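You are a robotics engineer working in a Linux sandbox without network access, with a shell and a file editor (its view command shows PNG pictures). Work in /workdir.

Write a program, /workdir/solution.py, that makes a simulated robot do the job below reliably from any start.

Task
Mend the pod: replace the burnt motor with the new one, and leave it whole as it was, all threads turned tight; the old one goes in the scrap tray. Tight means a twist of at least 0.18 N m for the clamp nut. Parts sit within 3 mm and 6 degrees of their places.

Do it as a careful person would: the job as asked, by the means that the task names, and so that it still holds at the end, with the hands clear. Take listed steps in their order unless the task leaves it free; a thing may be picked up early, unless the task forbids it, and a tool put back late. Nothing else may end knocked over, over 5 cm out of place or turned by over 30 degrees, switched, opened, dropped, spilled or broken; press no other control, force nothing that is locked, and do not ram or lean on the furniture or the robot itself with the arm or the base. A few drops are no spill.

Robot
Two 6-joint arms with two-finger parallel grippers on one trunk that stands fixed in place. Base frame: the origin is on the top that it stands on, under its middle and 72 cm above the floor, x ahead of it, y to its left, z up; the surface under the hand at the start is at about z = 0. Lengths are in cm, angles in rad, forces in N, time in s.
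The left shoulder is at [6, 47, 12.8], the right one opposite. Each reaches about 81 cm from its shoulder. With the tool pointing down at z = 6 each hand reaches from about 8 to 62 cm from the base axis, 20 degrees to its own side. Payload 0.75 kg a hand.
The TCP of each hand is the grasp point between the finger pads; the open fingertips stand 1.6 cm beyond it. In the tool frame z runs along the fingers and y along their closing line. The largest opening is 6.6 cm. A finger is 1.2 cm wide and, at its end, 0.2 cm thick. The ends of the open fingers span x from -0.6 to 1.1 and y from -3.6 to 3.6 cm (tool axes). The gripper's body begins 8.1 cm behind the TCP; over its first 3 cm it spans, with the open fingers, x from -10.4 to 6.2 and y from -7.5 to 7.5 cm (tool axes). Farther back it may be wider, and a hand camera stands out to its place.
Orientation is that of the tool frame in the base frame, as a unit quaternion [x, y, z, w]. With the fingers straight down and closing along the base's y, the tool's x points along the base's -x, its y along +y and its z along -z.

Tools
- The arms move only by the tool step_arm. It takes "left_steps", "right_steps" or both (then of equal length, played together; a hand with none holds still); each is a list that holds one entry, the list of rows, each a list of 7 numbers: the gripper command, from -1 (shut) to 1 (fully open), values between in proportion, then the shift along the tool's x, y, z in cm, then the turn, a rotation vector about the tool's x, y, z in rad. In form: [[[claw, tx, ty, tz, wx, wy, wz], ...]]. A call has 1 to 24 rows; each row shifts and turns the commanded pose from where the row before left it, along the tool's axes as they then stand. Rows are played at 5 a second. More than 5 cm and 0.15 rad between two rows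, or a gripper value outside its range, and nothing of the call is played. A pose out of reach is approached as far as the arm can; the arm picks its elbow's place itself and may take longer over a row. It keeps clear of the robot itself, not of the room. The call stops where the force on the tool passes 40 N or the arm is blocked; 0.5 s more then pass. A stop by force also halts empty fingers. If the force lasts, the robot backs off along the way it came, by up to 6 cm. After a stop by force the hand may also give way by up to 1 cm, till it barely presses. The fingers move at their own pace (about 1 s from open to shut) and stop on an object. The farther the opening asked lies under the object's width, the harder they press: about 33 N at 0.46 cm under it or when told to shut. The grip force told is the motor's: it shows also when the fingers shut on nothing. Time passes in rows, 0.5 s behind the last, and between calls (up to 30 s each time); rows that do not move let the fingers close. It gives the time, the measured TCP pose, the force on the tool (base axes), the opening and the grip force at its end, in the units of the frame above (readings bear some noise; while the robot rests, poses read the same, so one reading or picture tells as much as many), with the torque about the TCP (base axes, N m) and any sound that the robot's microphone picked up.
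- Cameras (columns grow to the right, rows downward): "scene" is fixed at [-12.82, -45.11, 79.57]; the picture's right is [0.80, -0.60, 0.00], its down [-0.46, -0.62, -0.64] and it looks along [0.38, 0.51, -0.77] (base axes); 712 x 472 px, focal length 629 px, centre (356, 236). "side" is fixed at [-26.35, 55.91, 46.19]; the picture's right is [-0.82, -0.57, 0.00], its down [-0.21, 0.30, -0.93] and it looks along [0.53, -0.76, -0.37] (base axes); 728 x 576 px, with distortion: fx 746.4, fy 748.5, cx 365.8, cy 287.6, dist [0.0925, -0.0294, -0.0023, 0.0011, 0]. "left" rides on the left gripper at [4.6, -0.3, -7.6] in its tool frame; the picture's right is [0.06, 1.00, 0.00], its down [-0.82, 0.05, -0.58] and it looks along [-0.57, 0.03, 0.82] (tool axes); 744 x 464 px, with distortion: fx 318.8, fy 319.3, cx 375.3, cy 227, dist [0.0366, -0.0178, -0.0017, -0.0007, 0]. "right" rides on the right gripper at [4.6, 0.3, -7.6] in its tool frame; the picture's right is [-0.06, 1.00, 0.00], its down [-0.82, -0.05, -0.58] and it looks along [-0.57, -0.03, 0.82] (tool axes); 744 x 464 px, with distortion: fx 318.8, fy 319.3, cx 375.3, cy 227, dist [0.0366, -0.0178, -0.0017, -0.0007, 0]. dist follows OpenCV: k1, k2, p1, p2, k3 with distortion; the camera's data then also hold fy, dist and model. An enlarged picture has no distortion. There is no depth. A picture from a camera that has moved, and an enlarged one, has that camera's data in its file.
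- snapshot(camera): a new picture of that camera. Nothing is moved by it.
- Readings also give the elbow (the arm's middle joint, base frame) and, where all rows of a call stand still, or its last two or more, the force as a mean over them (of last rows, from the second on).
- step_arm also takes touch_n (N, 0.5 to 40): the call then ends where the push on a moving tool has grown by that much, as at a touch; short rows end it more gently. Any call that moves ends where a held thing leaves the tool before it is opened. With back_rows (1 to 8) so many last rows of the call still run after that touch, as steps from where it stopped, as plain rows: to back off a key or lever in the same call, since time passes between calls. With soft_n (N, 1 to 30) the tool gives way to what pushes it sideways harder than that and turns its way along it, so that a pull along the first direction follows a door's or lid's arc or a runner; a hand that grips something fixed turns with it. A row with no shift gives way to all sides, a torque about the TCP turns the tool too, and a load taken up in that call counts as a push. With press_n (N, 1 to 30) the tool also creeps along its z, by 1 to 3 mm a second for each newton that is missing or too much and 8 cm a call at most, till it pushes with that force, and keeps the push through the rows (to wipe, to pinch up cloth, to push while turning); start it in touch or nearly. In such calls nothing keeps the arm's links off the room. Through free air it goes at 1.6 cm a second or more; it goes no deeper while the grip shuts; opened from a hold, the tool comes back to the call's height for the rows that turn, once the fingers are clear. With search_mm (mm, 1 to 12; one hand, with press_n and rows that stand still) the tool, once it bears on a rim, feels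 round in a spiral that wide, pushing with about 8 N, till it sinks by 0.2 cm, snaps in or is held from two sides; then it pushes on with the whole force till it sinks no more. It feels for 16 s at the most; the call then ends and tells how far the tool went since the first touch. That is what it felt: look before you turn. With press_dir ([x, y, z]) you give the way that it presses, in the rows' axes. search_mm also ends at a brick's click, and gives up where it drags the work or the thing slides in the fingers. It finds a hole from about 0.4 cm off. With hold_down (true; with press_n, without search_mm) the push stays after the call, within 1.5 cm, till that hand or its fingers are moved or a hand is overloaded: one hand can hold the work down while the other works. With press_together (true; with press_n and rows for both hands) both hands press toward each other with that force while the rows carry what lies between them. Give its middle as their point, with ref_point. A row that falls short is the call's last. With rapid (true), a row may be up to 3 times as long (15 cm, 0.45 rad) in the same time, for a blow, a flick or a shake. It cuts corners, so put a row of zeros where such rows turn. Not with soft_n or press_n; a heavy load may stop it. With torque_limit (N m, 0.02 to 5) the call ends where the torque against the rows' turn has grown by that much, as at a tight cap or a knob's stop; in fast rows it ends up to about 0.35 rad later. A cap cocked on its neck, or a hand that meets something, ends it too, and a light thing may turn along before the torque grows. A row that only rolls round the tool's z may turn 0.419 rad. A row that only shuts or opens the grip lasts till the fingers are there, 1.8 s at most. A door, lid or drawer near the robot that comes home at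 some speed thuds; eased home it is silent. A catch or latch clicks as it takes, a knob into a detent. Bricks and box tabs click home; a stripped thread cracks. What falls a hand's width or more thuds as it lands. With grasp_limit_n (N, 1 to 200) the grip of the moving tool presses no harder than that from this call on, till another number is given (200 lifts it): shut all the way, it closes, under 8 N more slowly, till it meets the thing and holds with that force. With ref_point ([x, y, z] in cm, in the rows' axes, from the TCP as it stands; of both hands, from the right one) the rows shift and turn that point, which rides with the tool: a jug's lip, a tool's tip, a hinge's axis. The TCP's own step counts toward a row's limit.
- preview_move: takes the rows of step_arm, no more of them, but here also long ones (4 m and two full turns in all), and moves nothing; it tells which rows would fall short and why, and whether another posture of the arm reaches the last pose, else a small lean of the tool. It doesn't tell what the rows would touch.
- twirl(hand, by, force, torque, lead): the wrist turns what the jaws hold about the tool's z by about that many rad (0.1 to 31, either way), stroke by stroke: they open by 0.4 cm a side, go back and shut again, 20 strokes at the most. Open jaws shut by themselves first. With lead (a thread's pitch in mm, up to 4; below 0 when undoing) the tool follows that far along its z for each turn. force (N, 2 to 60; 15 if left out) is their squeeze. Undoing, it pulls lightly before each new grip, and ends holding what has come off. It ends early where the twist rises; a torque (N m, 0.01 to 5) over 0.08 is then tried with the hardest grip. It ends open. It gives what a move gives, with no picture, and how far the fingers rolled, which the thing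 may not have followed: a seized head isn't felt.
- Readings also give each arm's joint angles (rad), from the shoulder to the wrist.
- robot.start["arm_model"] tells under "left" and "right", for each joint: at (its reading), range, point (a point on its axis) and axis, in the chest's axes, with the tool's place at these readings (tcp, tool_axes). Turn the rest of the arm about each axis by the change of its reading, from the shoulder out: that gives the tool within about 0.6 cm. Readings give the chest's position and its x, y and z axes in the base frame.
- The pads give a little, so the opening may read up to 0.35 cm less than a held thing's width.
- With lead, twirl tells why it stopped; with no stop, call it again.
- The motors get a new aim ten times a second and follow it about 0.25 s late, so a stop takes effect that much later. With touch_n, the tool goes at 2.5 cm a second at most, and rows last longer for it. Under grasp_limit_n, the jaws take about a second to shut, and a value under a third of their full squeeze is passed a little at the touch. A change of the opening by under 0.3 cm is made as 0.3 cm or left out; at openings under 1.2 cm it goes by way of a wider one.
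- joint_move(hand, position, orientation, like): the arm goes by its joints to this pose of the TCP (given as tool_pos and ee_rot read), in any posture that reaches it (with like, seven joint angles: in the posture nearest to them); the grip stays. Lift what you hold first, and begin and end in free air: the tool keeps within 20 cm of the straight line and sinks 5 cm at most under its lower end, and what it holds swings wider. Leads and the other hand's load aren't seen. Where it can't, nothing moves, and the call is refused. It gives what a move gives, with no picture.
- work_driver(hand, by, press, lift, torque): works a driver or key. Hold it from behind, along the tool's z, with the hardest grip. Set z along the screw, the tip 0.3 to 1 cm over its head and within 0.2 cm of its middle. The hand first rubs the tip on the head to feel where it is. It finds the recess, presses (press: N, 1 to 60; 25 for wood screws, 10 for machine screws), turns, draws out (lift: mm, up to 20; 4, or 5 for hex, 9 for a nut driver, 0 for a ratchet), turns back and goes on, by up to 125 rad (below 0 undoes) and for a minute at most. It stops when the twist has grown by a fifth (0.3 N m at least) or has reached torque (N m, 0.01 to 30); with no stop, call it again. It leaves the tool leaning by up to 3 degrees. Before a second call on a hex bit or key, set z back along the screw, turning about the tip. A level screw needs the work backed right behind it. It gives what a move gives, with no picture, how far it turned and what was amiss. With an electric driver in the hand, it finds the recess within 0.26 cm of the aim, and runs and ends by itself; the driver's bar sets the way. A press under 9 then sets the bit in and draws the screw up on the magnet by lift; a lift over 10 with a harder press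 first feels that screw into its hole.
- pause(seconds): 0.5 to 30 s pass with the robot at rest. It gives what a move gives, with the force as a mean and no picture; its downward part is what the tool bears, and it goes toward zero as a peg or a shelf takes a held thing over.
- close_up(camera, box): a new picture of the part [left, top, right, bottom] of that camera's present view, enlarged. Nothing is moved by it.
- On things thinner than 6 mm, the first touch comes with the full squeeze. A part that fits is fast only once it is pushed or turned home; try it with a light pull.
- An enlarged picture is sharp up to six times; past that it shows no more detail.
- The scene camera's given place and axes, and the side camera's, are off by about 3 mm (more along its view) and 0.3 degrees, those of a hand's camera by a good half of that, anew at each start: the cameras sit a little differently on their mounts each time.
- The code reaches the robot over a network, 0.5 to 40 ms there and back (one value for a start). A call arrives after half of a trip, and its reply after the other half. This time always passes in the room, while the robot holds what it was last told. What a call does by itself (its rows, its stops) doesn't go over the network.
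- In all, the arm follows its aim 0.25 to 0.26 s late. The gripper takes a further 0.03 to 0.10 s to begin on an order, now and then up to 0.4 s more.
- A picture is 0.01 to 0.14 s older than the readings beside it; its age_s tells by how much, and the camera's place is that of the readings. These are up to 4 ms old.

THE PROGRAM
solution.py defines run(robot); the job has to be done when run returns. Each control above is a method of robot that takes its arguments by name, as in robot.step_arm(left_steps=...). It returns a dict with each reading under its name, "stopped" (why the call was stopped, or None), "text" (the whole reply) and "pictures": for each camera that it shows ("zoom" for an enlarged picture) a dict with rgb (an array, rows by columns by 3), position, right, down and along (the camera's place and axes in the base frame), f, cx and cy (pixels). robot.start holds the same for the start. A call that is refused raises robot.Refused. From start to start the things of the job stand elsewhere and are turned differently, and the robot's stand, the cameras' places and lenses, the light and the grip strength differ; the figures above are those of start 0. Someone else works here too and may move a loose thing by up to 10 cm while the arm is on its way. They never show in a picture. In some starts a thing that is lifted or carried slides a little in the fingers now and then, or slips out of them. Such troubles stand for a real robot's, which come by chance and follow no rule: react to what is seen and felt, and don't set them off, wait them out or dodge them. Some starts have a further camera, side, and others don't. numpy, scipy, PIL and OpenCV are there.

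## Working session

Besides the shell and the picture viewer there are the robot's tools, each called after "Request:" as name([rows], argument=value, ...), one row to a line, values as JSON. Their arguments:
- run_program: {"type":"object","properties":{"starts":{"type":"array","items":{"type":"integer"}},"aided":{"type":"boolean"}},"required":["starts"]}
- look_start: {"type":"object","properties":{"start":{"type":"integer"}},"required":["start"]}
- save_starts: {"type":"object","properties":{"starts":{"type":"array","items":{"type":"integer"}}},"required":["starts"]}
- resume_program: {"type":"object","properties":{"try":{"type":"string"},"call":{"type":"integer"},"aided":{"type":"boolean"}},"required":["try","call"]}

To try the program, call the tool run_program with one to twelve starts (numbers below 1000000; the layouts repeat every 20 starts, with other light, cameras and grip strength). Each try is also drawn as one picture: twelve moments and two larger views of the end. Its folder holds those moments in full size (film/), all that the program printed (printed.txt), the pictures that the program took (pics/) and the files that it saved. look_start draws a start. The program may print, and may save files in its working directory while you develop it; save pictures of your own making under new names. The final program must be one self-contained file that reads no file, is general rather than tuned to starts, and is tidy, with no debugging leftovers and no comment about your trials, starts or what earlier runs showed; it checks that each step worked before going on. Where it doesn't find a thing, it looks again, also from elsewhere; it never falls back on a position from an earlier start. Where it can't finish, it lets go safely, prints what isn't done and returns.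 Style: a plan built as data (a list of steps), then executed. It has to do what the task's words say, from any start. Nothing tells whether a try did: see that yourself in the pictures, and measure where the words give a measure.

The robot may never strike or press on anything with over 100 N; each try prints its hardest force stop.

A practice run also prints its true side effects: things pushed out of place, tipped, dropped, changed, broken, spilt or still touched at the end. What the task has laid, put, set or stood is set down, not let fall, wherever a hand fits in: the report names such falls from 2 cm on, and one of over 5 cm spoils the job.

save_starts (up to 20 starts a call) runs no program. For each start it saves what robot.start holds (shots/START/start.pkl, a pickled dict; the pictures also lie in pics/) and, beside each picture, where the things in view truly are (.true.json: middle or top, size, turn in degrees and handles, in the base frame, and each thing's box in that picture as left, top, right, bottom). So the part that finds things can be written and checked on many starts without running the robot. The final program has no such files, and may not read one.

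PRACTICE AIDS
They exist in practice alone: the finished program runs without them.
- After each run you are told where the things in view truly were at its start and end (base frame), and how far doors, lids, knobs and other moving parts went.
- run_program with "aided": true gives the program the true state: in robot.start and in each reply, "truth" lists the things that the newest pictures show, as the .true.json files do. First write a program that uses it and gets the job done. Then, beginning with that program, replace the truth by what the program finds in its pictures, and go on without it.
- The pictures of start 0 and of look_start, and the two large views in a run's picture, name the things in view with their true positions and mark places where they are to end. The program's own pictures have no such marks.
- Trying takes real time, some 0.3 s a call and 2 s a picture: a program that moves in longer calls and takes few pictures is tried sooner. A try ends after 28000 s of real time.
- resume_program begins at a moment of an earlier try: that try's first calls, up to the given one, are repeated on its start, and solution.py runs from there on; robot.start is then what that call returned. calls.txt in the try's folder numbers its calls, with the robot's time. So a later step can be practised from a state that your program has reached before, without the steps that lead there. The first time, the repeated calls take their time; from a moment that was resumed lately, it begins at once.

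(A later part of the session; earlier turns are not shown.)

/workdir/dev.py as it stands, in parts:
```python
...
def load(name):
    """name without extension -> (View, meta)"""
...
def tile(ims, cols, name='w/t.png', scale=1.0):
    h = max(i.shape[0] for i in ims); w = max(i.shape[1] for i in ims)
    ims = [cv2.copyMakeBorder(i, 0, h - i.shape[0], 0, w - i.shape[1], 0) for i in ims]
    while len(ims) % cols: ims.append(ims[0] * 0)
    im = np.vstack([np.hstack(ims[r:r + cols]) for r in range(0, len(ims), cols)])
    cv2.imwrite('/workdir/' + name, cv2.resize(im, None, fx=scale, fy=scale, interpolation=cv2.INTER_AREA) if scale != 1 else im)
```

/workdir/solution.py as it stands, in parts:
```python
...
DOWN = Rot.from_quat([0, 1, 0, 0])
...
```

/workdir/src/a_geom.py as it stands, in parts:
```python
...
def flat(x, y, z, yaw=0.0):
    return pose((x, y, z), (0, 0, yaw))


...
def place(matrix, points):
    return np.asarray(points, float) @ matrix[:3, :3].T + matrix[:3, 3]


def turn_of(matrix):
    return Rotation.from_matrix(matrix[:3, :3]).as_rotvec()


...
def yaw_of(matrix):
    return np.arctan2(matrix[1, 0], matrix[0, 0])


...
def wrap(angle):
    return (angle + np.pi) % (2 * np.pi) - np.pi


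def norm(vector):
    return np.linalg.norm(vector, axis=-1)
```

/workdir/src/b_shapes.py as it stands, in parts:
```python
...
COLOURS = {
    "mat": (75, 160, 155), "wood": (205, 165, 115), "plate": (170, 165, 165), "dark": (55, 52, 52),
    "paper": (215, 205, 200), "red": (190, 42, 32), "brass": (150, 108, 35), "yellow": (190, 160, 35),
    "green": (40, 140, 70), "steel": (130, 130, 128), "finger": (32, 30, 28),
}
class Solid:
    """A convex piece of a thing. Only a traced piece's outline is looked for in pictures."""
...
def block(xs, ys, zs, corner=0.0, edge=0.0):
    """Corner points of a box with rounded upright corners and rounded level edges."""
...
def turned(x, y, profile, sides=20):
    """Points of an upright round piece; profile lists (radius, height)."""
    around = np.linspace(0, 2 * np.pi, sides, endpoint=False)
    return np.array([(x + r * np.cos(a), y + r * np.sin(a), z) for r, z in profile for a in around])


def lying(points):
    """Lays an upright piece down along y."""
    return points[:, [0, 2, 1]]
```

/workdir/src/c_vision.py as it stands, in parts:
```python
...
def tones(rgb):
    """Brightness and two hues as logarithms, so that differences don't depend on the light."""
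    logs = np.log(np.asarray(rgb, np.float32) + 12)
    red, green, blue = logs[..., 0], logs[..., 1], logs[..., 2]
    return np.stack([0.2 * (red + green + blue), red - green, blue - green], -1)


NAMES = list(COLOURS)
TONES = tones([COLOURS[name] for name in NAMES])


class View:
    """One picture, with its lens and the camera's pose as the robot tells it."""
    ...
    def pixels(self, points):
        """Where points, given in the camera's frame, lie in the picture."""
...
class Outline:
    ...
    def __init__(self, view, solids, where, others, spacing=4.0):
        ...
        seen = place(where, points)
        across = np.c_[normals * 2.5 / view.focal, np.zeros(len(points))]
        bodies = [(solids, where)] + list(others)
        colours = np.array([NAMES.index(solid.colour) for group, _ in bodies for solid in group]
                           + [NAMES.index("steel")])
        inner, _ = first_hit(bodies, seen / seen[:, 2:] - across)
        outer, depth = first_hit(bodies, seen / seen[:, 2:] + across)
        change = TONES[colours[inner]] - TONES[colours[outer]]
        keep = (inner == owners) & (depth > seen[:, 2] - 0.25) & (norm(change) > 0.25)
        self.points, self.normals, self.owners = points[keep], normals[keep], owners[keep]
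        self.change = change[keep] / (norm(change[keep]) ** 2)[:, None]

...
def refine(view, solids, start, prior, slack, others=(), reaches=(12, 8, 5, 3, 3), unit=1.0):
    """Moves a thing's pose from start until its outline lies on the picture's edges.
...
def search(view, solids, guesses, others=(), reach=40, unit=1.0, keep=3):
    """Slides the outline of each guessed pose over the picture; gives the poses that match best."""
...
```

View /workdir/w/t.png

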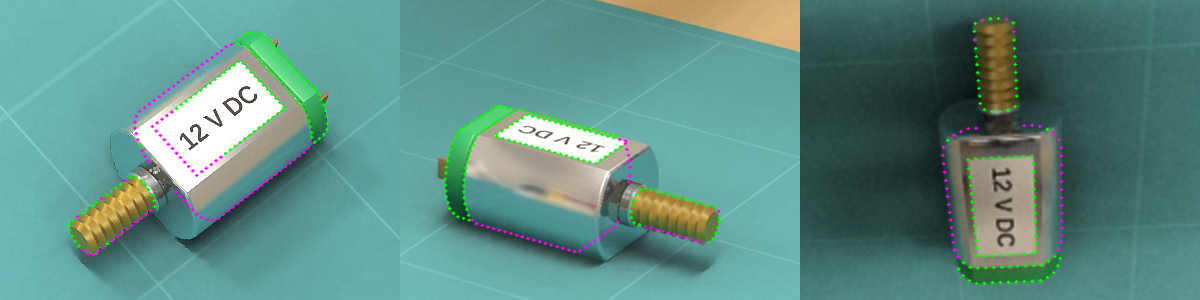

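```bash
cd /workdir; cat >> src/b_shapes.py <<'EOF'

def can(start, end, radius=1.4, height=1.1):
    """Points of a motor's body: round, with a flat above and below."""
    arc = np.linspace(-1, 1, 7) * np.arcsin(height / radius)
    return np.array([(side * radius * np.cos(a), y, radius * np.sin(a))
                     for side in (-1, 1) for a in arc for y in (start, end)])


def fingers(opening):
    """The two fingers in the tool's frame."""
    tip = np.array([(x, y, 1.57) for x in (-0.105, 0.89) for y in (-0.01, 0.16)]
                   + [(x, y, -2.0) for x in (-1.37, 1.55) for y in (0.33, 1.9)])
    shank = np.array([(x, y, -1.7) for x in (-1.4, 1.7) for y in (0.25, 2.0)]
                     + [(x, y, -6.5) for x in (-3.2, 3.0) for y in (0.3, 3.0)])
    return [Solid("finger", (points + (0, opening / 2, 0)) * (1, side, 1), traced)
            for points, traced in ((tip, True), (shank, False)) for side in (-1, 1)]


# The pod's frame stands on the mat under the middle of the clamp; y runs along the motor to the gearbox.
MAT = [Solid("mat", block((-40, 40), (-40, 40), (-1, 0)), False)]
POD = [Solid("wood", block((3.84, 4.84), (-5.03, 5.03), (0, 1)) * (side, 1, 1)) for side in (-1, 1)] + [
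    Solid("wood", block((-2.73, 2.73), (7.04, 8.04), (0, 1)) * (1, side, 1)) for side in (-1, 1)] + [
    Solid("plate", block((-3.79, 3.79), (-6.99, 6.99), (0, 1.2), 0.4, 0.1)),
    Solid("dark", block((-2.74, 2.74), (1.03, 6.19), (1.1, 4.2), 0.1, 0.1)),
    Solid("paper", block((-2.0, 2.0), (3.3, 5.9), (4.2, 4.21))),
    Solid("yellow", block((-0.8, 0.8), (-6.71, -5.81), (1.1, 2.1), 0.1, 0.1)),
    Solid("dark", block((-1.7, 1.7), (-3.9, 1.1), (1.1, 2.3)), False),
    Solid("dark", turned(3.45, 4.0, [(3.25, 5.4), (3.25, 7.8)], 12)[:, ::-1], False),
    Solid("steel", turned(3.45, 4.0, [(0.3, 2.7), (0.3, 5.4)], 6)[:, ::-1], False)] + [
    Solid("steel", turned(x, 0, profile, 10), False) for x in (-2.8, 2.8)
    for profile in ([(0.55, 1.1), (0.55, 3.6)], [(0.27, 3.6), (0.27, 4.5), (0.15, 4.75)])]

# Each part's frame lies in the middle of its underside.
NUT = [Solid("brass", turned(0, 0, [(1.27, 0), (1.27, 1.5)], 32)),
       Solid("dark", turned(0, 0, [(0.3, 1.5), (0.3, 1.51)], 12))]
CLAMP = [Solid("red", block((-3.7, 3.7), (-1, 1), (0, 0.6), 0.4, 0.08)),
         Solid("red", block((-1.29, 1.29), (-1, 1), (0.4, 1.4), 0.12, 0.12))] + [
    Solid("dark", turned(x, 0, [(0.34, 0.6), (0.34, 0.61)], 12)) for x in (-2.8, 2.8)]
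WORM = Solid("brass", lying(turned(0, 1.1, [(0.42, 1.5), (0.42, 3.3)], 12)))
NEW_MOTOR = [Solid("green", can(-2.8, -2.3, 1.37, 1.07) + (0, 0, 1.1)),
             Solid("paper", block((-0.71, 0.71), (-1.92, 0.72), (2.2, 2.21))),
             Solid("steel", can(-2.3, 1.05) + (0, 0, 1.1), False), WORM]
BURNT_MOTOR = [Solid("dark", can(-2.8, 1.05) + (0, 0, 1.1)), WORM]
TRAY = [Solid("yellow", block((-5.3, 5.3), (-6.3, 6.3), (0, 2.4)))]

SHAPES = {"pod": POD, "tray": TRAY, "nut": NUT, "clamp": CLAMP, "burnt motor": BURNT_MOTOR, "new motor": NEW_MOTOR}
SEATS = {"nut": flat(2.8, 0, 4.2), "clamp": flat(0, 0, 3.6),
         "burnt motor": flat(0, -0.6, 1.4), "new motor": flat(0, -0.6, 1.4)}

EOF
python3 - <<'EOF'
import re
s=open('/workdir/src/c_vision.py').read()
s=s.replace("""        keep = (inner == owners) & (depth > seen[:, 2] - 0.25) & (norm(change) > 0.25)
""","""        joint = np.isin(colours[inner], JOINT) & np.isin(colours[outer], JOINT)
        keep = (inner == owners) & (depth > seen[:, 2] - 0.25) & (norm(change) > 0.25) & ~joint
""").replace("""TONES = tones([COLOURS[name] for name in NAMES])
""","""TONES = tones([COLOURS[name] for name in NAMES])
JOINT = [NAMES.index("plate"), NAMES.index("wood")]  # a shadow gap, not an edge, lies between these
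""")
open('/workdir/src/c_vision.py','w').write(s)
EOF
cat > src/d_arm.py <<'EOF'

# ---------------------------------------------------------------- the arms

JOINTS = [0, 1, 3, 4, 5, 6]
FULL_OPENING = 6.6
MOUNTS = {"left": pose((4.655, -0.285, -7.605), (-0.4900, -0.4614, 1.4595)),
          "right": pose((4.655, 0.285, -7.605), (-0.4688, -0.4978, 1.5744))}


class Trouble(Exception):
    """A step didn't work as it should."""


class Arm:
    """One arm. Its poses are true ones: the readings, corrected by what its camera has seen."""

    def __init__(self, robot, side):
        self.robot, self.side = robot, side
        model = robot.start["arm_model"][side]
        self.home, self.limits, self.pivots, self.axes = (
            np.array(model[key], float)[JOINTS] for key in ("at", "range", "point", "axis"))
        self.axes /= norm(self.axes)[:, None]
        self.tool = pose(model["tcp"], Rotation.from_matrix(np.transpose(model["tool_axes"])).as_rotvec())
        self.chest = pose(robot.start["chest position"],
                          Rotation.from_matrix(np.transpose(robot.start["chest axes"])).as_rotvec())
        self.shoulder = place(self.chest, self.pivots[1])
        self.mount = MOUNTS[side]
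        self.error = np.zeros(6)
        self.band = np.array([0.002, 0.011, 0.004, 0.004, 0.004, 0.004])
        self.lag = np.zeros(6)
        self.claw = 1.0
        self.note(robot.start)

    def note(self, reply):
        self.reply = reply
        self.read = pose(self.reading("tool_pos"), Rotation.from_quat(self.reading("ee_rot")).as_rotvec())
        self.joints = self.reading("joint angles")[JOINTS]
        self.opening = float(self.reading("grip_width"))
        return reply

    def reading(self, name):
        return np.array(self.reply[f"{self.side}_{name}"], float)

    @property
    def pose(self):
        return self.shifted(self.read, self.error)

    @staticmethod
    def shifted(where, error):
        result = pose(turn=error[3:]) @ where
        result[:3, 3] = where[:3, 3] + error[:3]
        return result

    def correct(self, true_pose):
        self.error = np.r_[true_pose[:3, 3] - self.read[:3, 3], turn_of(true_pose @ inv(self.read))]

    def forward(self, joints):
        """The tool's pose at these joint angles, and how it changes with each."""
        chain, pivots, axes = self.chest, [], []
        for pivot, axis, angle in zip(self.pivots, self.axes, joints - self.home):
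            pivots.append(place(chain, pivot))
            axes.append(chain[:3, :3] @ axis)
            hinge = pose(turn=axis * angle)
            hinge[:3, 3] = pivot - hinge[:3, :3] @ pivot
            chain = chain @ hinge
        tool = chain @ self.tool
        return tool, np.vstack([np.cross(axes, tool[:3, 3] - pivots).T, np.transpose(axes)])

    def solve(self, goal, joints):
        """Joint angles for a pose as read, starting from these; None where it is out of reach."""
        weights = np.array([1, 1, 1, 20, 20, 20])
        for _ in range(60):
            tool, slopes = self.forward(joints)
            miss = np.r_[goal[:3, 3] - tool[:3, 3], turn_of(goal @ inv(tool))] * weights
            if norm(miss) < 1e-3:
                return joints
            slopes = slopes * weights[:, None]
            step = np.linalg.solve(slopes.T @ slopes + 0.3 * np.eye(6), slopes.T @ miss)
            joints = joints + step * min(1.0, 0.4 / np.abs(step[:5]).max())
        return None

    def posture(self, goal, margin=0.05):
        """Joint angles within their limits for a true pose, or None."""
        joints = self.solve(self.shifted(goal, -self.error), self.joints)
        if joints is None:
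            return None
        joints = np.r_[joints[:5], wrap(joints[5])]
        inside = (joints > self.limits[:, 0] + margin) & (joints < self.limits[:, 1] - margin)
        return joints if inside.all() else None

    def play(self, rows, **options):
        for first in range(0, len(rows), 24):
            part = [[self.claw, *map(float, row)] for row in rows[first:first + 24]]
            self.note(self.robot.step_arm(**{f"{self.side}_steps": [part]}, **options))
            if self.reply["stopped"]:
                break
        return self.reply["stopped"]

    def move(self, goal, pace=3.0, **options):
        """Goes straight to a true pose, leading each joint by what its friction holds back."""
        start, tool = self.joints, self.forward(self.joints)[0]
        aim = tool @ inv(self.read) @ self.shifted(goal, -self.error)
        end = self.solve(aim, start)
        if end is None:
            raise Trouble(f"the {self.side} hand can't reach {np.round(goal[:3, 3], 1)}")
        end = np.r_[end[:5], wrap(end[5])]
        count = int(max(norm(gap(tool, aim)[:3]) / pace, np.abs(end - start).sum() / 0.13 * 0.75,
                        abs(end[5] - start[5]) / 0.12)) + 1
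        joints, lag = start, self.lag
        commands = [self.forward(joints + lag)[0]]
        for share in np.arange(1, count + 1) / count:
            between = start + share * (end - start)
            way = self.forward(between)[0]
            way[:3, 3] = tool[:3, 3] + share * (aim[:3, 3] - tool[:3, 3])
            solved = self.solve(way, between)
            before, joints = joints, between if solved is None else solved
            lag = np.where(np.abs(joints - before) > 0.0008 / count, np.sign(joints - before) * self.band, lag)
            if share == 1 / count and count > 1 and pace < 1:
                commands.append(self.forward(before + lag)[0])
            commands.append(self.forward(joints + lag)[0])
        rows = []
        for before, after in zip(commands, commands[1:]):
            pieces = int(max(norm(gap(before, after)[:3]) / 4.8, norm(gap(before, after)[3:]) / 0.148)) + 1
            step = gap(before, after) / pieces
            rows += [np.r_[step[:3] @ pose(turn=step[3:] * k)[:3, :3], step[3:]] for k in range(pieces)]
        stopped = self.play(rows, **options)
        moved = self.joints - start
        self.lag = np.clip(end + lag - self.joints, -self.band, self.band)
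        self.lag = np.where((np.abs(moved) > 0.004) & (moved * lag > 0), lag, self.lag)
        return stopped

    def off(self, goal, point=(0, 0, 1.5)):
        """How far a point of the tool is from where the goal puts it, and the angle between the two poses."""
        return place(self.pose, point) - place(goal, point), norm(gap(self.pose, goal)[3:])

    def settle(self, goal, level=0.07, height=0.1, tries=8):
        """Corrects by the readings until the tool is within level sideways and height upright of the goal."""
        for _ in range(tries):
            shift, angle = self.off(goal)
            if norm(shift[:2]) < level and abs(shift[2]) < height and angle < 0.02:
                return True
            self.move(goal, 1.0)
        return False

    def grip(self, opening, force=200):
        self.claw = float(np.clip(2 * opening / FULL_OPENING - 1, -1, 1))
        self.play([np.zeros(6)] * 2, grasp_limit_n=force)

    def picture(self, box=None):
        if box is None:
            return View(self.robot.snapshot(camera=self.side)["pictures"][self.side])
        return View(self.robot.close_up(camera=self.side, box=box)["pictures"]["zoom"])

EOF
cat > w/dbg.py <<'EOF'

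# ---- development logging
import pickle as _pickle, time as _time
np.set_printoptions(precision=2, suppress=True, linewidth=200)
class Spy:
    def __init__(self, robot):
        self._r = robot; self.start = robot.start; self.Refused = robot.Refused; self.n = 0; self.truth = robot.start.get('truth'); self.pic = None
        self.log = open('calls.log', 'w')
    def __getattr__(self, name):
        f = getattr(self._r, name)
        def call(**kw):
            r = f(**kw); self.n += 1
            short = {k: (v if not k.endswith('_steps') else '%d rows g%.2f sum %s' % (len(v[0]), v[0][-1][0], np.round(np.sum(v[0], 0)[1:], 3))) for k, v in kw.items()}
            side = kw.get('hand') or ('left' if 'left_steps' in kw else 'right')
            line = '%d %s %s' % (self.n, name, short)
            if 'time_s' in r:
                extra = [l for l in r['text'].split('\n') if not l.startswith(('left_', 'right_', 'chest', 'time_s', 'left joints', 'right joints'))]
                line += '\n      t%.1f p%s F%s T%s w%s g%s q%s stop=%s %s' % (r['time_s'], r[side + '_tool_pos'], r[side + '_contact_force'], r[side + '_wrist_torque'], r[side + '_grip_width'], r[side + '_grip_force'], r[side + '_joint angles'], r['stopped'], extra)
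                if r['stopped'] or extra: print('  [%d %s] %s %s' % (self.n, name, r['stopped'], extra))
            if r.get('pictures'):
                self.pic = self.n
                for c, p in r['pictures'].items():
                    cv2.imwrite('p%04d.png' % self.n, p['rgb'][:, :, ::-1])
                    _pickle.dump(dict(pic={k: v for k, v in p.items() if k != 'rgb'}, cam=kw.get('camera'), truth=r.get('truth')), open('p%04d.pkl' % self.n, 'wb'))
            if r.get('truth'): self.truth = r['truth']
            self.log.write(line + '\n'); self.log.flush()
            return r
        return call
    def keep(self, **data):
        name = 'p%04d.pkl' % self.pic
        d = _pickle.load(open(name, 'rb')); d.update(data); _pickle.dump(d, open(name, 'wb'))
    def tell(self, *names):
        print('   truth:', ' | '.join('%s %s yaw %s tilt %s' % (t['name'], t['centre'], t['yaw'], t['tilt']) for t in self.truth or [] if 'centre' in t and any(n in t['name'] for n in names)))
EOF
cat > w/ex_common.py <<'EOF'

class Ex:
    def __init__(self, robot, side='right'):
        self.robot = robot; self.arm = Arm(robot, side); self.other = Arm(robot, 'left' if side == 'right' else 'right')
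        t = {t['name']: t for t in robot.start['truth'] if 'centre' in t}
        c = t['drive pod base']['centre']
        self.pod = flat(round(c[0] - 2.0, 1), round(c[1] - 0.13, 0), 2.0)
        self.on = ['nut', 'clamp', 'burnt motor']; self.held = None
    def calibrate(self):
        a = self.arm; v = a.picture(); prior = inv(a.mount); M = fingers(a.opening)
        w = search(v, M, [prior], reach=21, keep=1)[0]
        w = prior @ pose(place(inv(prior) @ w, (0, 0, 1.5)) - (0, 0, 1.5))
        f = refine(v, M, w, prior, [.2, .2, .2, .002, .002, .002]); a.mount = inv(f.where)
        print('mount', gap(prior, f.where), f.share)
    def look(self, tag='', wide=False):
        a = self.arm; v = a.picture(); prior = inv(a.pose @ a.mount) @ self.pod
        oth = [(fingers(a.opening), inv(a.mount)), (MAT, prior)] + [(SHAPES[n], prior @ SEATS[n]) for n in self.on]
        if self.held: oth.append((SHAPES[self.held[0]], inv(a.mount) @ self.held[1]))
        st = search(v, POD, [prior @ flat(0, 0, z, t) for t in (-0.07, 0, 0.07) for z in (-0.7, 0, .7)] if wide else [prior], oth, 42 if wide else 15, keep=3 if wide else 1)
        f = max((refine(v, POD, s, prior, [1, 1, 1, .1, .1, .1], oth[:1] + [(MAT, s)] + [(SHAPES[n], s @ SEATS[n]) for n in self.on] + oth[2 + len(self.on):]) for s in st), key=lambda f: f.count)
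        if f.share > 0.4: a.correct(self.pod @ inv(f.where) @ inv(a.mount))
        self.robot.keep(pod=f.where, mount=a.mount, opening=a.opening, on=list(self.on), held=self.held, tag=tag, joints=a.joints, error=a.error)
        g = gap(self.pod, a.pose); rel = inv(self.pod) @ a.pose
        print('look', self.robot.pic, tag, 'share %.2f n %d' % (f.share, f.count), 'tcp in pod', rel[:3, 3], 'z axis', np.degrees(rel[:2, 2]), 'yaw %.1f' % np.degrees(yaw_of(rel @ DOWN)), 'err', a.error[:3], np.degrees(a.error[3:]), 'w', a.opening, 'sd', f.spread[:3] * 10, np.degrees(f.spread[3:]))
        return f
    def at(self, x, y, z, yaw):
        return self.pod @ flat(x, y, z, np.radians(yaw)) @ DOWN
    def zoom(self, tag, box=[270, 60, 480, 191]):
        a = self.arm; a.picture(box); self.robot.keep(pod=inv(a.pose @ a.mount) @ self.pod, mount=a.mount, opening=a.opening, on=list(self.on), held=self.held, tag=tag)
        print('zoom', self.robot.pic, tag)
    def ext(self, tag, cam='scene', p=(0, 0, 4), half=45):
        v = View(self.robot.start['pictures'][cam]); c = v.pixels(place(inv(v.pose) @ self.pod, p))
        self.robot.close_up(camera=cam, box=[int(c[0] - half * 1.5), int(c[1] - half), int(c[0] + half * 1.5), int(c[1] + half)]); print('ext', self.robot.pic, cam, tag)
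    def goto(self, goal, level=0.07, height=0.1):
        n = self.robot.n; self.arm.move(goal); first = self.arm.off(goal)[0]; ok = self.arm.settle(goal, level, height)
        print('goto', (inv(self.pod) @ goal)[:3, 3], 'first off', first, ok, self.robot.n - n, 'calls', self.arm.off(goal)[0])
EOF
cat > w/e3.py <<'EOF'

def run(robot):
    robot = Spy(robot); print(list(robot.start))
    x = Ex(robot); a = x.arm
    x.other.move(flat(25, 30, 28) @ DOWN)
    x.calibrate()
    x.goto(x.at(0, -2, 12, 90), 0.3, 0.3); x.look('first', True)
    a.grip(3.6)
    x.goto(x.at(2.8, 0, 8.5, 0)); x.look('above')
    x.goto(x.at(2.8, 0, 8.0, 0)); x.look('above')
    x.goto(x.at(2.8, 0, 6.75, 0)); x.look('at'); x.ext('at', 'side'); x.ext('at')
    a.grip(0, 15); x.look('gripped'); x.zoom('gripped')
    for k in range(4):
        a.note(robot.twirl(hand='right', by=-6.28, lead=-1.0, force=20))
        x.look('twirled'); robot.tell('nut', 'clamp', 'base'); x.ext('tw', 'side')
EOF
cat > mk.sh <<'EOF'
#!/bin/bash
cd /workdir; cat src/[a-d]_*.py w/dbg.py w/ex_common.py "$@" > solution.py
EOF
chmod +x mk.sh; ./mk.sh w/e3.py; python3 -c "
import pickle; print(list(pickle.load(open('shots/0/start.pkl','rb'))))"
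```

```text
['stopped', 'text', 'time_s', 'left_tool_pos', 'left_ee_rot', 'left_contact_force', 'left_wrist_torque', 'left_grip_width', 'left_grip_force', 'left_joint angles', 'left_elbow', 'right_tool_pos', 'right_ee_rot', 'right_contact_force', 'right_wrist_torque', 'right_grip_width', 'right_grip_force', 'right_joint angles', 'right_elbow', 'chest position', 'chest axes', 'pictures', 'arm_model']
```

Request:
run_program(starts=[0], aided=true)

```text
start 0: the program ran to its end; ended at 112 s after 48 calls; force stops 0; side effects: dp nut is still touched; dp clamp is still touched; picture: runs/005_start0/film.png
truly, at the start (base frame, cm): new motor middle [19.9, -24.5, 3.1], turned 0.0 degrees; motor clamp middle [23.7, -6.0, 6.3], turned -90.0 degrees; clamp nut middle [26.5, -6.0, 6.9], turned -90.0 degrees; burnt motor middle [23.7, -6.6, 4.5], turned -90.0 degrees; scrap tray top [23.2, 13.5, 2.4], turned -90.0 degrees; scrap tray middle [23.2, 13.5, 3.2], turned -90.0 degrees; drive pod base middle [25.7, -5.9, 5.4], turned -90.0 degrees; teal work board middle [27.7, -6.0, 1.5], turned -90.0 degrees; pod leaflet middle [54.4, -6.0, 13.3], turned -90.0 degrees
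truly, at the end (base frame, cm): new motor middle [19.9, -24.5, 3.1], turned 0.0 degrees; motor clamp middle [23.8, -6.1, 6.4], turned -90.0 degrees; clamp nut middle [26.5, -6.1, 7.0], turned 168.0 degrees; burnt motor middle [23.8, -6.6, 4.5], turned -90.0 degrees; scrap tray top [23.2, 13.5, 2.4], turned -90.0 degrees; drive pod base middle [25.7, -5.9, 5.4], turned -90.0 degrees; teal work board middle [27.7, -6.0, 1.5], turned -90.0 degrees; scrap tray middle [23.2, 13.5, 3.2], turned -90.0 degrees; pod leaflet middle [54.4, -6.0, 13.3], turned -90.0 degrees
 -0.0 err [ 0.04 -0.31  0.  ] [ 0.5   2.15 -0.05] w 3.58 sd [0.15 0.06 0.13] [0.11 0.31 0.11]
goto [2.8  0.   6.75] first off [0.1  0.08 0.39] True 5 calls [-0.06 -0.02  0.  ]
look 31 at share 0.94 n 245 tcp in pod [ 2.75 -0.04  6.75] z axis [-0.28  0.36] yaw -0.0 err [ 0.04 -0.33  0.  ] [ 0.59  2.12 -0.13] w 3.58 sd [0.16 0.05 0.15] [0.14 0.31 0.11]
ext 32 side at
ext 33 scene at
look 35 gripped share 0.78 n 199 tcp in pod [2.71 0.   6.83] z axis [-0.61  0.22] yaw -0.0 err [ 0.07 -0.25  0.03] [ 0.45  2.33 -0.13] w 2.53 sd [0.21 0.06 0.17] [0.16 0.42 0.13]
zoom 36 gripped
  [37 twirl] the grip shut on nothing ['fingers rolled: -4.433', 'strokes: 3', 'stopped: the grip shut on nothing']
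look 38 twirled share 0.76 n 268 tcp in pod [2.66 0.37 5.87] z axis [0.41 0.26] yaw -120.0 err [-0.06 -0.32  0.05] [ 0.29  1.59 -0.14] w 3.07 sd [0.19 0.07 0.17] [0.11 0.24 0.12]
   truth: motor clamp [23.8, -6.1, 6.3] yaw -90.0 tilt 3 | clamp nut [26.5, -6.1, 7.0] yaw 166.0 tilt 0 | drive pod base [25.7, -5.9, 5.4] yaw -90.0 tilt 0
ext 39 side tw
  [40 twirl] the jaws are shut, and hold nothing ['fingers rolled: 0.0', 'strokes: 0', 'stopped: the jaws are shut, and hold nothing']
look 41 twirled share 0.76 n 267 tcp in pod [2.73 0.39 5.87] z axis [0.3  0.31] yaw -120.3 err [-0.05 -0.3   0.02] [ 0.19  1.75 -0.07] w 2.98 sd [0.19 0.07 0.17] [0.11 0.24 0.12]
   truth: motor clamp [23.8, -6.1, 6.4] yaw -90.0 tilt 3 | clamp nut [26.5, -6.1, 7.0] yaw 168.0 tilt 0 | drive pod base [25.7, -5.9, 5.4] yaw -90.0 tilt 0
ext 42 side tw
  [43 twirl] the jaws are shut, and hold nothing ['fingers rolled: 0.0', 'strokes: 0', 'stopped: the jaws are shut, and hold nothing']
look 44 twirled share 0.75 n 265 tcp in pod [2.74 0.39 5.87] z axis [0.3  0.34] yaw -120.6 err [-0.05 -0.3   0.03] [ 0.23  1.75 -0.08] w 2.94 sd [0.2  0.07 0.18] [0.11 0.24 0.12]
   truth: motor clamp [23.8, -6.1, 6.4] yaw -90.0 tilt 3 | clamp nut [26.5, -6.1, 7.0] yaw 168.0 tilt 0 | drive pod base [25.7, -5.9, 5.4] yaw -90.0 tilt 0
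ext 45 side tw
  [46 twirl] the jaws are shut, and hold nothing ['fingers rolled: 0.0', 'strokes: 0', 'stopped: the jaws are shut, and hold nothing']
look 47 twirled share 0.76 n 267 tcp in pod [2.76 0.39 5.87] z axis [0.21 0.25] yaw -120.6 err [-0.04 -0.3   0.02] [ 0.3   1.79 -0.12] w 2.91 sd [0.2  0.07 0.18] [0.11 0.24 0.12]
   truth: motor clamp [23.8, -6.1, 6.4] yaw -90.0 tilt 3 | clamp nut [26.5, -6.1, 7.0] yaw 168.0 tilt 0 | drive pod base [25.7, -5.9, 5.4] yaw -90.0 tilt 0
ext 48 side tw
```

```bash
cd /workdir; head -13 runs/005_start0/printed.txt | cut -c1-220; sed -n '14,75p' runs/005_start0/calls.log | cut -c1-200 | grep -v -e snapshot -e close_up | tail -36; python3 -c "
exec(open('dev.py').read())
tile([cv2.imread('runs/005_start0/p%04d.png'%n)[:464,:728] for n in (32,33,36,39)],2)"
```

```text
['stopped', 'text', 'time_s', 'left_tool_pos', 'left_ee_rot', 'left_contact_force', 'left_wrist_torque', 'left_grip_width', 'left_grip_force', 'left_joint angles', 'left_elbow', 'right_tool_pos', 'right_ee_rot', 'right_c
mount [ 0.17 -0.09 -0.06 -0.   -0.    0.  ] 1.0
goto [ 0. -2. 12.] first off [ 0.12 -0.19 -0.26] True 1 calls [ 0.12 -0.19 -0.26]
look 4 first share 0.94 n 234 tcp in pod [ 0.04 -2.42 11.74] z axis [-1.97  0.05] yaw 89.7 err [-0.07 -0.24 -0.  ] [0.46 2.21 0.07] w 6.59 sd [0.11 0.23 0.31] [0.39 0.29 0.14]
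goto [2.8 0.  8.5] first off [-0.03 -0.11 -0.09] False 9 calls [-0.04  0.04 -0.11]
look 15 above share 0.98 n 270 tcp in pod [ 2.86 -0.04  8.39] z axis [0.05 0.34] yaw -0.4 err [ 0.02 -0.31 -0.  ] [ 0.46  2.01 -0.03] w 3.58 sd [0.16 0.06 0.15] [0.12 0.33 0.11]
goto [2.8 0.  8. ] first off [ 0.15 -0.06  0.27] False 9 calls [-0.13 -0.1  -0.02]
look 25 above share 0.97 n 273 tcp in pod [ 2.7  -0.09  7.98] z axis [-0.32 -0.3 ] yaw -0.0 err [ 0.04 -0.31  0.  ] [ 0.5   2.15 -0.05] w 3.58 sd [0.15 0.06 0.13] [0.11 0.31 0.11]
goto [2.8  0.   6.75] first off [0.1  0.08 0.39] True 5 calls [-0.06 -0.02  0.  ]
look 31 at share 0.94 n 245 tcp in pod [ 2.75 -0.04  6.75] z axis [-0.28  0.36] yaw -0.0 err [ 0.04 -0.33  0.  ] [ 0.59  2.12 -0.13] w 3.58 sd [0.16 0.05 0.15] [0.14 0.31 0.11]
ext 32 side at
ext 33 scene at
look 35 gripped share 0.78 n 199 tcp in pod [2.71 0.   6.83] z axis [-0.61  0.22] yaw -0.0 err [ 0.07 -0.25  0.03] [ 0.45  2.33 -0.13] w 2.53 sd [0.21 0.06 0.17] [0.16 0.42 0.13]
16 step_arm {'right_steps': '1 rows g0.09 sum [ 0.1   0.06  0.38  0.01 -0.01 -0.02]'}
      t18.4 p[26.62, -5.75, 10.27] F[0.5, 0.8, 1.6] T[-0.07, 0.07, 0.01] w3.58 g0.0 q[1.124, 0.391, 0.0, 1.45, -0.042, 1.286, 1.133] stop=None []
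17 step_arm {'right_steps': '1 rows g0.09 sum [ 0.29  0.13  0.26 -0.    0.02  0.01]'}
      t19.1 p[26.39, -5.74, 9.92] F[0.9, 0.9, 2.0] T[-0.12, -0.01, 0.01] w3.58 g0.0 q[1.127, 0.396, 0.0, 1.454, -0.037, 1.286, 1.14] stop=None []
18 step_arm {'right_steps': '1 rows g0.09 sum [-0.25  0.23 -0.31 -0.01 -0.01 -0.01]'}
      t19.9 p[26.28, -5.65, 9.82] F[-0.8, -2.1, 0.9] T[-0.11, 0.03, 0.0] w3.58 g0.2 q[1.127, 0.398, 0.0, 1.454, -0.03, 1.285, 1.133] stop=None []
19 step_arm {'right_steps': '1 rows g0.09 sum [-0.34 -0.18 -1.12 -0.01 -0.02  0.01]'}
      t20.6 p[26.45, -5.86, 9.84] F[0.3, 0.0, -1.2] T[0.09, 0.0, 0.0] w3.58 g0.1 q[1.127, 0.398, 0.0, 1.454, -0.042, 1.29, 1.131] stop=None []
20 step_arm {'right_steps': '1 rows g0.09 sum [ 0.03  0.38 -0.17 -0.02  0.    0.01]'}
      t21.3 p[26.33, -5.62, 9.87] F[-0.9, -1.1, -0.9] T[-0.08, 0.02, 0.01] w3.58 g0.0 q[1.127, 0.398, 0.0, 1.454, -0.031, 1.285, 1.136] stop=None []
21 step_arm {'right_steps': '1 rows g0.09 sum [-0.23 -0.28 -0.13  0.01 -0.01 -0.01]'}
      t22.0 p[26.65, -5.65, 10.09] F[-1.2, -2.4, -1.8] T[0.11, -0.06, -0.01] w3.58 g0.1 q[1.122, 0.398, 0.0, 1.447, -0.035, 1.286, 1.133] stop=None []
22 step_arm {'right_steps': '1 rows g0.09 sum [ 0.38 -0.01  0.3   0.    0.   -0.01]'}
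      t22.8 p[26.68, -5.66, 10.11] F[1.7, 2.9, 0.6] T[-0.06, 0.06, -0.03] w3.58 g0.0 q[1.124, 0.398, 0.0, 1.447, -0.04, 1.288, 1.133] stop=None []
23 step_arm {'right_steps': '1 rows g0.09 sum [ 0.34  0.04  0.1  -0.    0.01  0.01]'}
      t23.5 p[26.41, -5.5, 9.98] F[2.0, 4.2, 1.3] T[-0.09, 0.01, 0.04] w3.58 g0.3 q[1.127, 0.398, 0.0, 1.45, -0.033, 1.279, 1.133] stop=None []
24 step_arm {'right_steps': '1 rows g0.09 sum [-0.26 -0.45 -0.02  0.02 -0.01  0.  ]'}
      t24.2 p[26.36, -5.78, 9.98] F[0.8, 2.7, -0.6] T[0.09, -0.02, 0.03] w3.58 g0.0 q[1.126, 0.398, 0.0, 1.45, -0.035, 1.293, 1.134] stop=None []
26 step_arm {'right_steps': '1 rows g0.09 sum [-0.04  0.19  2.25  0.01  0.   -0.  ]'}
      t25.1 p[26.55, -5.62, 9.14] F[0.9, 1.2, 2.1] T[-0.1, 0.06, 0.0] w3.58 g0.0 q[1.126, 0.401, 0.0, 1.475, -0.04, 1.248, 1.136] stop=None []
27 step_arm {'right_steps': '1 rows g0.09 sum [ 0.33 -0.14  0.38  0.02  0.01 -0.  ]'}
      t25.8 p[26.41, -5.82, 8.37] F[-0.6, -3.7, -1.0] T[0.09, -0.05, 0.05] w3.58 g0.0 q[1.129, 0.417, 0.0, 1.475, -0.044, 1.255, 1.141] stop=None []
28 step_arm {'right_steps': '1 rows g0.09 sum [-0.32  0.5  -1.63 -0.05 -0.01 -0.  ]'}
      t26.5 p[26.4, -5.59, 8.47] F[-1.5, -0.6, -1.6] T[-0.1, -0.01, 0.02] w3.58 g0.1 q[1.129, 0.419, 0.0, 1.47, -0.04, 1.251, 1.141] stop=None []
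29 step_arm {'right_steps': '1 rows g0.09 sum [ 0.04 -0.31 -0.05 -0.    0.   -0.  ]'}
      t27.2 p[26.51, -5.52, 8.64] F[2.0, 4.2, 0.4] T[-0.12, 0.07, -0.01] w3.58 g0.1 q[1.127, 0.414, 0.0, 1.47, -0.04, 1.248, 1.138] stop=None []
30 step_arm {'right_steps': '1 rows g0.09 sum [ 0.12 -0.31 -0.11  0.01  0.01  0.  ]'}
      t28.0 p[26.41, -5.71, 8.75] F[2.6, 4.8, -0.4] T[0.04, -0.07, 0.01] w3.58 g0.0 q[1.124, 0.407, 0.0, 1.48, -0.031, 1.246, 1.133] stop=None []
34 step_arm {'right_steps': '2 rows g-1.00 sum [0. 0. 0. 0. 0. 0.]', 'grasp_limit_n': 15}
      t29.8 p[26.34, -5.75, 8.8] F[1.3, 5.1, 0.2] T[0.09, 0.01, 0.01] w2.53 g12.6 q[1.124, 0.405, 0.0, 1.482, -0.028, 1.246, 1.131] stop=None []
37 twirl {'hand': 'right', 'by': -6.28, 'lead': -1.0, 'force': 20}
      t105.0 p[26.42, -5.31, 7.82] F[0.1, 2.1, 2.3] T[0.01, 0.08, -0.14] w3.07 g18.5 q[1.129, 0.424, 0.0, 1.484, -0.035, 1.218, -3.049] stop=the grip shut on nothing ['fingers rolled: -4.433', 'stroke
40 twirl {'hand': 'right', 'by': -6.28, 'lead': -1.0, 'force': 20}
      t107.3 p[26.48, -5.31, 7.85] F[1.4, 2.1, -3.6] T[0.2, -0.01, -0.09] w2.98 g19.2 q[1.127, 0.424, 0.0, 1.482, -0.033, 1.218, -3.046] stop=the jaws are shut, and hold nothing ['fingers rolled: 0.0'
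43 twirl {'hand': 'right', 'by': -6.28, 'lead': -1.0, 'force': 20}
      t109.6 p[26.49, -5.31, 7.84] F[2.2, 4.0, 2.7] T[-0.01, 0.11, -0.16] w2.94 g19.1 q[1.127, 0.424, 0.0, 1.482, -0.033, 1.216, -3.042] stop=the jaws are shut, and hold nothing ['fingers rolled: 0.0'
```

View /workdir/w/t.png

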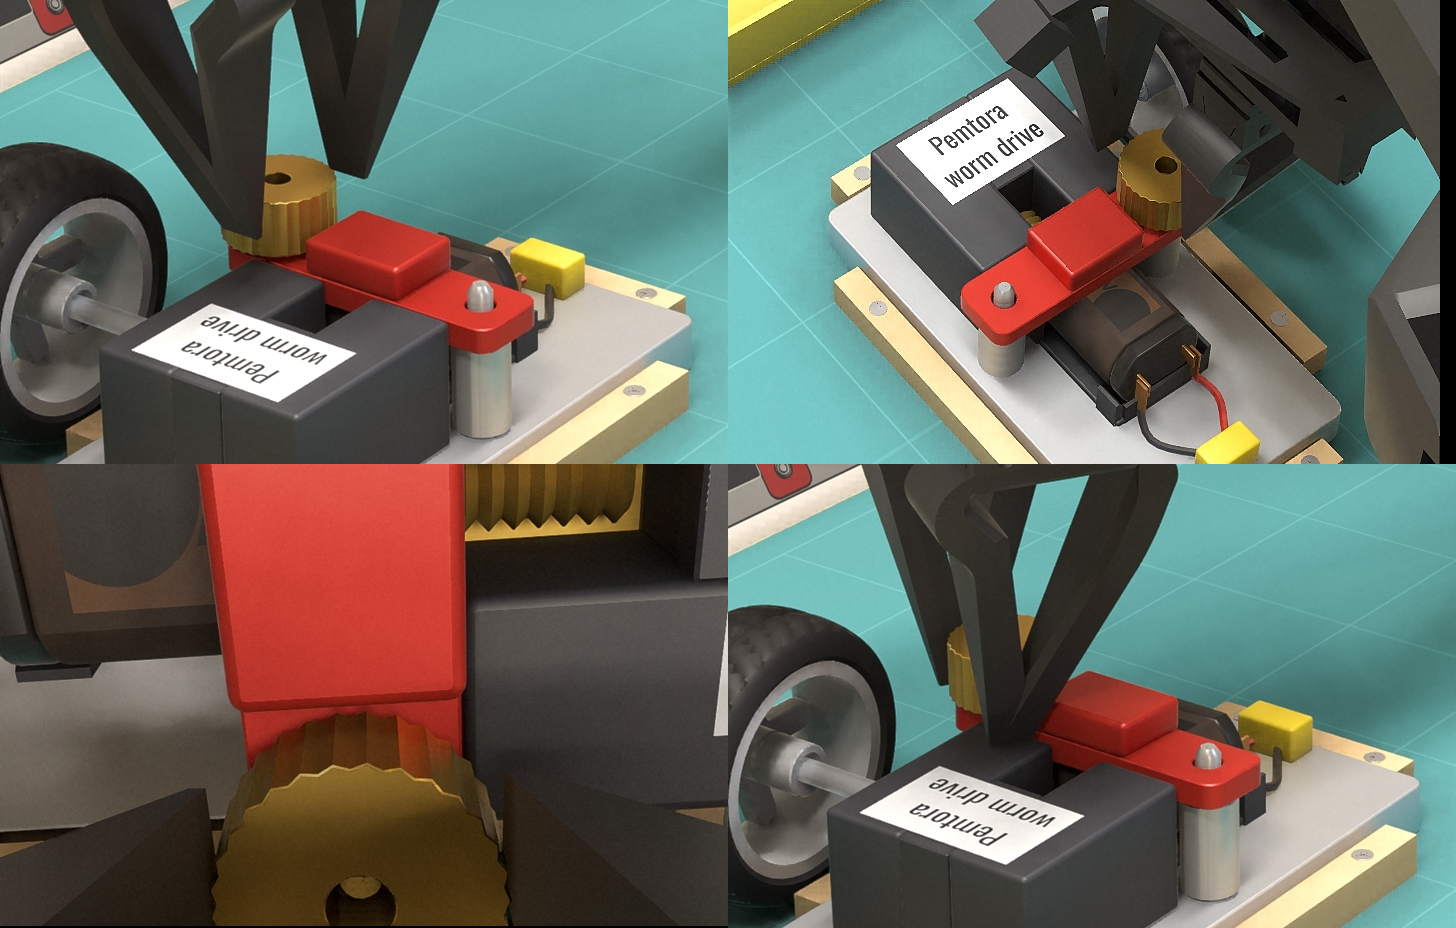

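```bash
cd /workdir; cat > w/t.py <<'EOF'
import pickle, numpy as np
m, log = pickle.load(open('runs/004_start0/log.pkl', 'rb'))
JO = [0, 1, 3, 4, 5, 6]
q00 = log[0][1]
for j in (0,):
    for k,(jj, q, r) in enumerate(log):
        if jj == j and k<22: print(np.round((q - q00) * 1e3).astype(int), np.round((np.array(r['right_joint angles'])[JO] - q00) * 1e3).astype(int), r['right_contact_force'], r['right_wrist_torque'], r['time_s'])
EOF
python3 w/t.py
cat > w/e4.py <<'EOF'

def run(robot):
    robot = Spy(robot)
    x = Ex(robot); a = x.arm
    x.other.move(flat(25, 30, 28) @ DOWN)
    a.move(x.at(0, -2, 12, 90))
    q = a.joints.copy(); q0 = q.copy()
    def go(*qs, **kw):
        nonlocal q
        rows = []
        for d in qs:
            rows.append(gap(a.forward(q)[0], a.forward(q0 + d)[0])); q = q0 + d
        a.play(rows, **kw)
        return np.round((a.joints - q) * 1e3).astype(int)
    Z = np.zeros(6)
    print('still'); 
    for k in range(8): print(go(Z), a.read[:3, 3])
    print('pause')
    for k in range(3): a.note(robot.pause(seconds=3)); print(np.round((a.joints - q) * 1e3).astype(int), a.read[:3, 3])
    B = np.array([0.015, -0.04, -0.025, 0.025, 0.025, 0.025])
    for name, seq in (('fast', [1, 1, 0]), ('slow', [1, 1, .75, .5, .25, 0]), ('ease', [1, 1, .6, .35, .2, .1, .05, 0, 0]), ('rev', [-1, -1, 0])):
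        print(name)
        for k in range(9):
            off = np.ones(6) * 0.002 * max(0, k - 4)
            print(k, go(*[B * s + off for s in seq]), a.read[:3, 3])
    print('dither')
    for k in range(8):
        off = np.ones(6) * 0.002 * max(0, k - 3)
        print(k, go(*[B * 0.7 * s + off for s in (1, -.9, .8, -.7, .6, -.5, .45, -.4, .35, -.3, .25, -.2, .15, -.1, .05, 0)]), a.read[:3, 3])
EOF
./mk.sh w/e4.py
```

```text
[0 0 0 0 0 0] [ 0  0 -3 -4  1  2] [-1.3, -3.2, -0.5] [-0.04, 0.04, -0.04] 20.4
[4 0 0 0 0 0] [ 3  1 -3 -4  1  2] [-0.1, -0.9, 0.5] [-0.08, 0.09, 0.01] 21.1
[8 0 0 0 0 0] [10  1 -3 -4  1  5] [-1.5, -2.4, -0.2] [-0.03, 0.08, 0.01] 21.8
[12  0  0  0  0  0] [14  1 -3 -7  1  5] [-0.1, -1.8, -0.7] [-0.08, 0.09, 0.01] 22.5
[16  0  0  0  0  0] [19  1 -3 -7 -2  5] [0.7, 0.1, 1.3] [-0.07, 0.05, 0.02] 23.3
[20  0  0  0  0  0] [22  5 -3 -7  0  7] [-1.0, -4.1, -1.7] [0.13, -0.09, 0.01] 24.0
[24  0  0  0  0  0] [24  8 -7 -7  1  7] [-1.6, -5.2, -1.3] [0.13, -0.01, -0.02] 24.7
[28  0  0  0  0  0] [26  8 -8 -6  1  5] [-1.0, -3.7, -0.4] [-0.1, 0.04, -0.02] 25.4
[24  0  0  0  0  0] [26  8 -8 -6  1  0] [-0.9, -1.8, 0.2] [-0.13, 0.06, 0.0] 26.2
[20  0  0  0  0  0] [26  8 -8 -6  1 -2] [-0.8, -2.4, 0.2] [-0.06, -0.07, 0.03] 27.0
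[16  0  0  0  0  0] [21  8 -8 -4  1  0] [-1.5, -3.9, -0.2] [-0.02, -0.03, 0.0] 27.7
[12  0  0  0  0  0] [ 21   8 -10  -7   1   4] [-2.5, -3.9, -1.8] [0.08, 0.0, -0.01] 28.4
[8 0 0 0 0 0] [ 15   8 -10  -7   1   4] [-1.7, -1.6, 0.5] [0.05, 0.0, -0.02] 29.1
[4 0 0 0 0 0] [ 10   8 -10  -6   1   2] [-1.1, -1.0, -0.2] [-0.14, -0.01, 0.0] 29.9
[0 0 0 0 0 0] [  7   8 -10  -6   1   2] [-0.7, -1.9, -0.4] [-0.04, -0.01, -0.02] 30.6
[-4  0  0  0  0  0] [  5   8 -10  -9   1   4] [-0.9, -2.1, 0.3] [-0.06, 0.05, -0.02] 31.3
[-8  0  0  0  0  0] [  1  10 -10  -9   1   4] [-0.1, -2.1, -0.3] [-0.02, 0.04, -0.04] 32.0
[-12   0   0   0   0   0] [ -6  10 -10  -6  -2   4] [1.3, 1.2, 1.7] [-0.08, 0.0, -0.02] 32.8
[-16   0   0   0   0   0] [-11  10 -10  -6  -2   0] [0.5, 1.9, 1.1] [-0.07, 0.0, 0.01] 33.5
[-20   0   0   0   0   0] [-13  10 -10  -7   3   0] [-2.8, -3.8, -1.4] [0.15, 0.0, -0.02] 34.2
[-24   0   0   0   0   0] [-20  10 -10  -6   3   0] [-0.6, -1.9, 0.0] [-0.1, 0.0, 0.02] 35.0
[-28   0   0   0   0   0] [-23  10 -10  -7   3   2] [-1.6, -2.8, -0.3] [-0.01, 0.01, -0.03] 35.7
```

Request:
run_program(starts=[0], aided=true)

```text
start 0: the program ran to its end; ended at 110 s after 57 calls; force stops 0; side effects: none; picture: runs/006_start0/film.png
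truly, at the start (base frame, cm): new motor middle [19.9, -24.5, 3.1], turned 0.0 degrees; motor clamp middle [23.7, -6.0, 6.3], turned -90.0 degrees; clamp nut middle [26.5, -6.0, 6.9], turned -90.0 degrees; burnt motor middle [23.7, -6.6, 4.5], turned -90.0 degrees; scrap tray top [23.2, 13.5, 2.4], turned -90.0 degrees; scrap tray middle [23.2, 13.5, 3.2], turned -90.0 degrees; drive pod base middle [25.7, -5.9, 5.4], turned -90.0 degrees; teal work board middle [27.7, -6.0, 1.5], turned -90.0 degrees; pod leaflet middle [54.4, -6.0, 13.3], turned -90.0 degrees
truly, at the end (base frame, cm): new motor middle [19.9, -24.5, 3.1], turned 0.0 degrees; motor clamp middle [23.7, -6.0, 6.3], turned -90.0 degrees; clamp nut middle [26.5, -6.0, 6.9], turned -90.0 degrees; burnt motor middle [23.7, -6.6, 4.5], turned -90.0 degrees; scrap tray top [23.2, 13.5, 2.4], turned -90.0 degrees; drive pod base middle [25.7, -5.9, 5.4], turned -90.0 degrees; teal work board middle [27.7, -6.0, 1.5], turned -90.0 degrees; scrap tray middle [23.2, 13.5, 3.2], turned -90.0 degrees; pod leaflet middle [54.4, -6.0, 13.3], turned -90.0 degrees
2 -1] [23.81 -8.09 13.74]
[ 2  0 -2 -2 -2 -1] [23.81 -8.07 13.74]
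[ 2  0 -2 -2 -2 -1] [23.82 -8.05 13.75]
[ 2  2 -2 -2 -4 -1] [23.79 -8.05 13.74]
[ 2  2 -2 -2 -4 -1] [23.79 -8.04 13.75]
[ 2  2 -3 -2 -4 -1] [23.79 -8.02 13.75]
[ 2  2 -3 -2 -4 -1] [23.79 -8.01 13.75]
pause
[ 4  2 -3 -2 -4 -1] [23.79 -7.96 13.77]
[ 4  4 -5 -2 -4 -3] [23.79 -7.92 13.76]
[ 4  4 -5 -2 -4 -3] [23.79 -7.89 13.75]
fast
0 [ 12  -3  -3   2 -11   6] [23.45 -7.68 13.98]
1 [  9  -3 -10   3  -6  -1] [23.57 -7.66 14.2 ]
2 [  9  -2 -17   3  -2   4] [23.54 -7.56 14.26]
3 [ 4 -7 -2  7 -7 -7] [23.66 -7.9  14.13]
4 [ 14 -16   7   0 -14   7] [23.32 -7.88 14.19]
5 [ 10 -16  10   1 -13   2] [23.19 -8.04 13.99]
6 [ 10  -9   7   4 -10   0] [23.01 -7.99 13.66]
7 [ 10  -2 -11   4 -10   0] [23.1  -7.64 13.73]
8 [  4  -3 -11   4  -7  -8] [23.14 -7.82 13.58]
slow
0 [  9   0 -12   2  -6   2] [23.6  -7.6  14.08]
1 [  7  -2 -10   5  -6  -7] [23.52 -7.62 14.17]
2 [ 7 -5 -7  5 -9 -5] [23.54 -7.67 14.15]
3 [  9   4 -14   3  -7  -3] [23.62 -7.53 14.04]
4 [  7   2 -12   2  -6  -5] [23.64 -7.63 14.08]
5 [  9  -5  -5   1 -11  -7] [23.45 -7.76 13.98]
6 [  8   0 -13   4  -6  -5] [23.27 -7.62 13.83]
7 [ 10  -2  -6   4 -12  -6] [23.06 -7.73 13.56]
8 [ 10  -4  -3   0 -15  -2] [22.96 -7.79 13.47]
ease
0 [  7  -3  -3  -2 -13  -1] [23.68 -7.76 14.05]
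1 [  7   0 -10   5  -6  -5] [23.62 -7.67 14.03]
2 [  7   0 -10   2  -7  -3] [23.66 -7.64 14.06]
3 [  7   0 -10   5  -9  -7] [23.59 -7.57 14.03]
4 [  7   2 -12   2  -7  -1] [23.73 -7.62 14.03]
5 [ 9 -4 -9  5 -8 -2] [23.39 -7.63 14.05]
6 [  8   1 -11   1  -6  -2] [23.37 -7.73 13.71]
7 [  8  -1  -8   4 -10  -2] [23.17 -7.76 13.56]
8 [  6  -6  -3   6 -12  -2] [23.01 -7.87 13.5 ]
rev
0 [ -2  31   7  -4  -9 -15] [23.94 -8.19 12.22]
1 [  7  28   9  -5 -11  -5] [23.63 -8.11 12.31]
2 [  5  28   9  -5 -13  -5] [23.7  -8.09 12.27]
3 [ 7 28  5 -5 -9 -1] [23.7  -8.03 12.39]
4 [  0  31  11  -4 -20  -7] [23.87 -8.11 12.08]
5 [  0  31   7  -2 -11 -14] [23.71 -8.18 12.11]
6 [  5  33  10  -4 -15  -5] [23.39 -8.15 11.8 ]
7 [  5  31  10  -6 -17  -4] [23.29 -8.18 11.74]
8 [  1  30   8  -3 -17  -8] [23.23 -8.2  11.69]
dither
0 [  5  14   0  -2 -11  -5] [23.71 -7.84 13.23]
1 [  5  12  -2   0 -11  -7] [23.72 -7.84 13.27]
2 [  5  12  -2   0 -16  -5] [23.68 -7.74 13.25]
3 [  5  12   4   0 -13  -7] [23.69 -7.95 13.15]
4 [ 3 10 -2  3 -9 -5] [23.56 -7.85 13.27]
5 [  7   8   3  -1 -15  -4] [23.33 -7.91 13.03]
6 [  5   6   1  -1 -12  -7] [23.27 -7.98 13.03]
7 [  4   8  -1   2 -10  -8] [23.1  -8.01 12.87]
```

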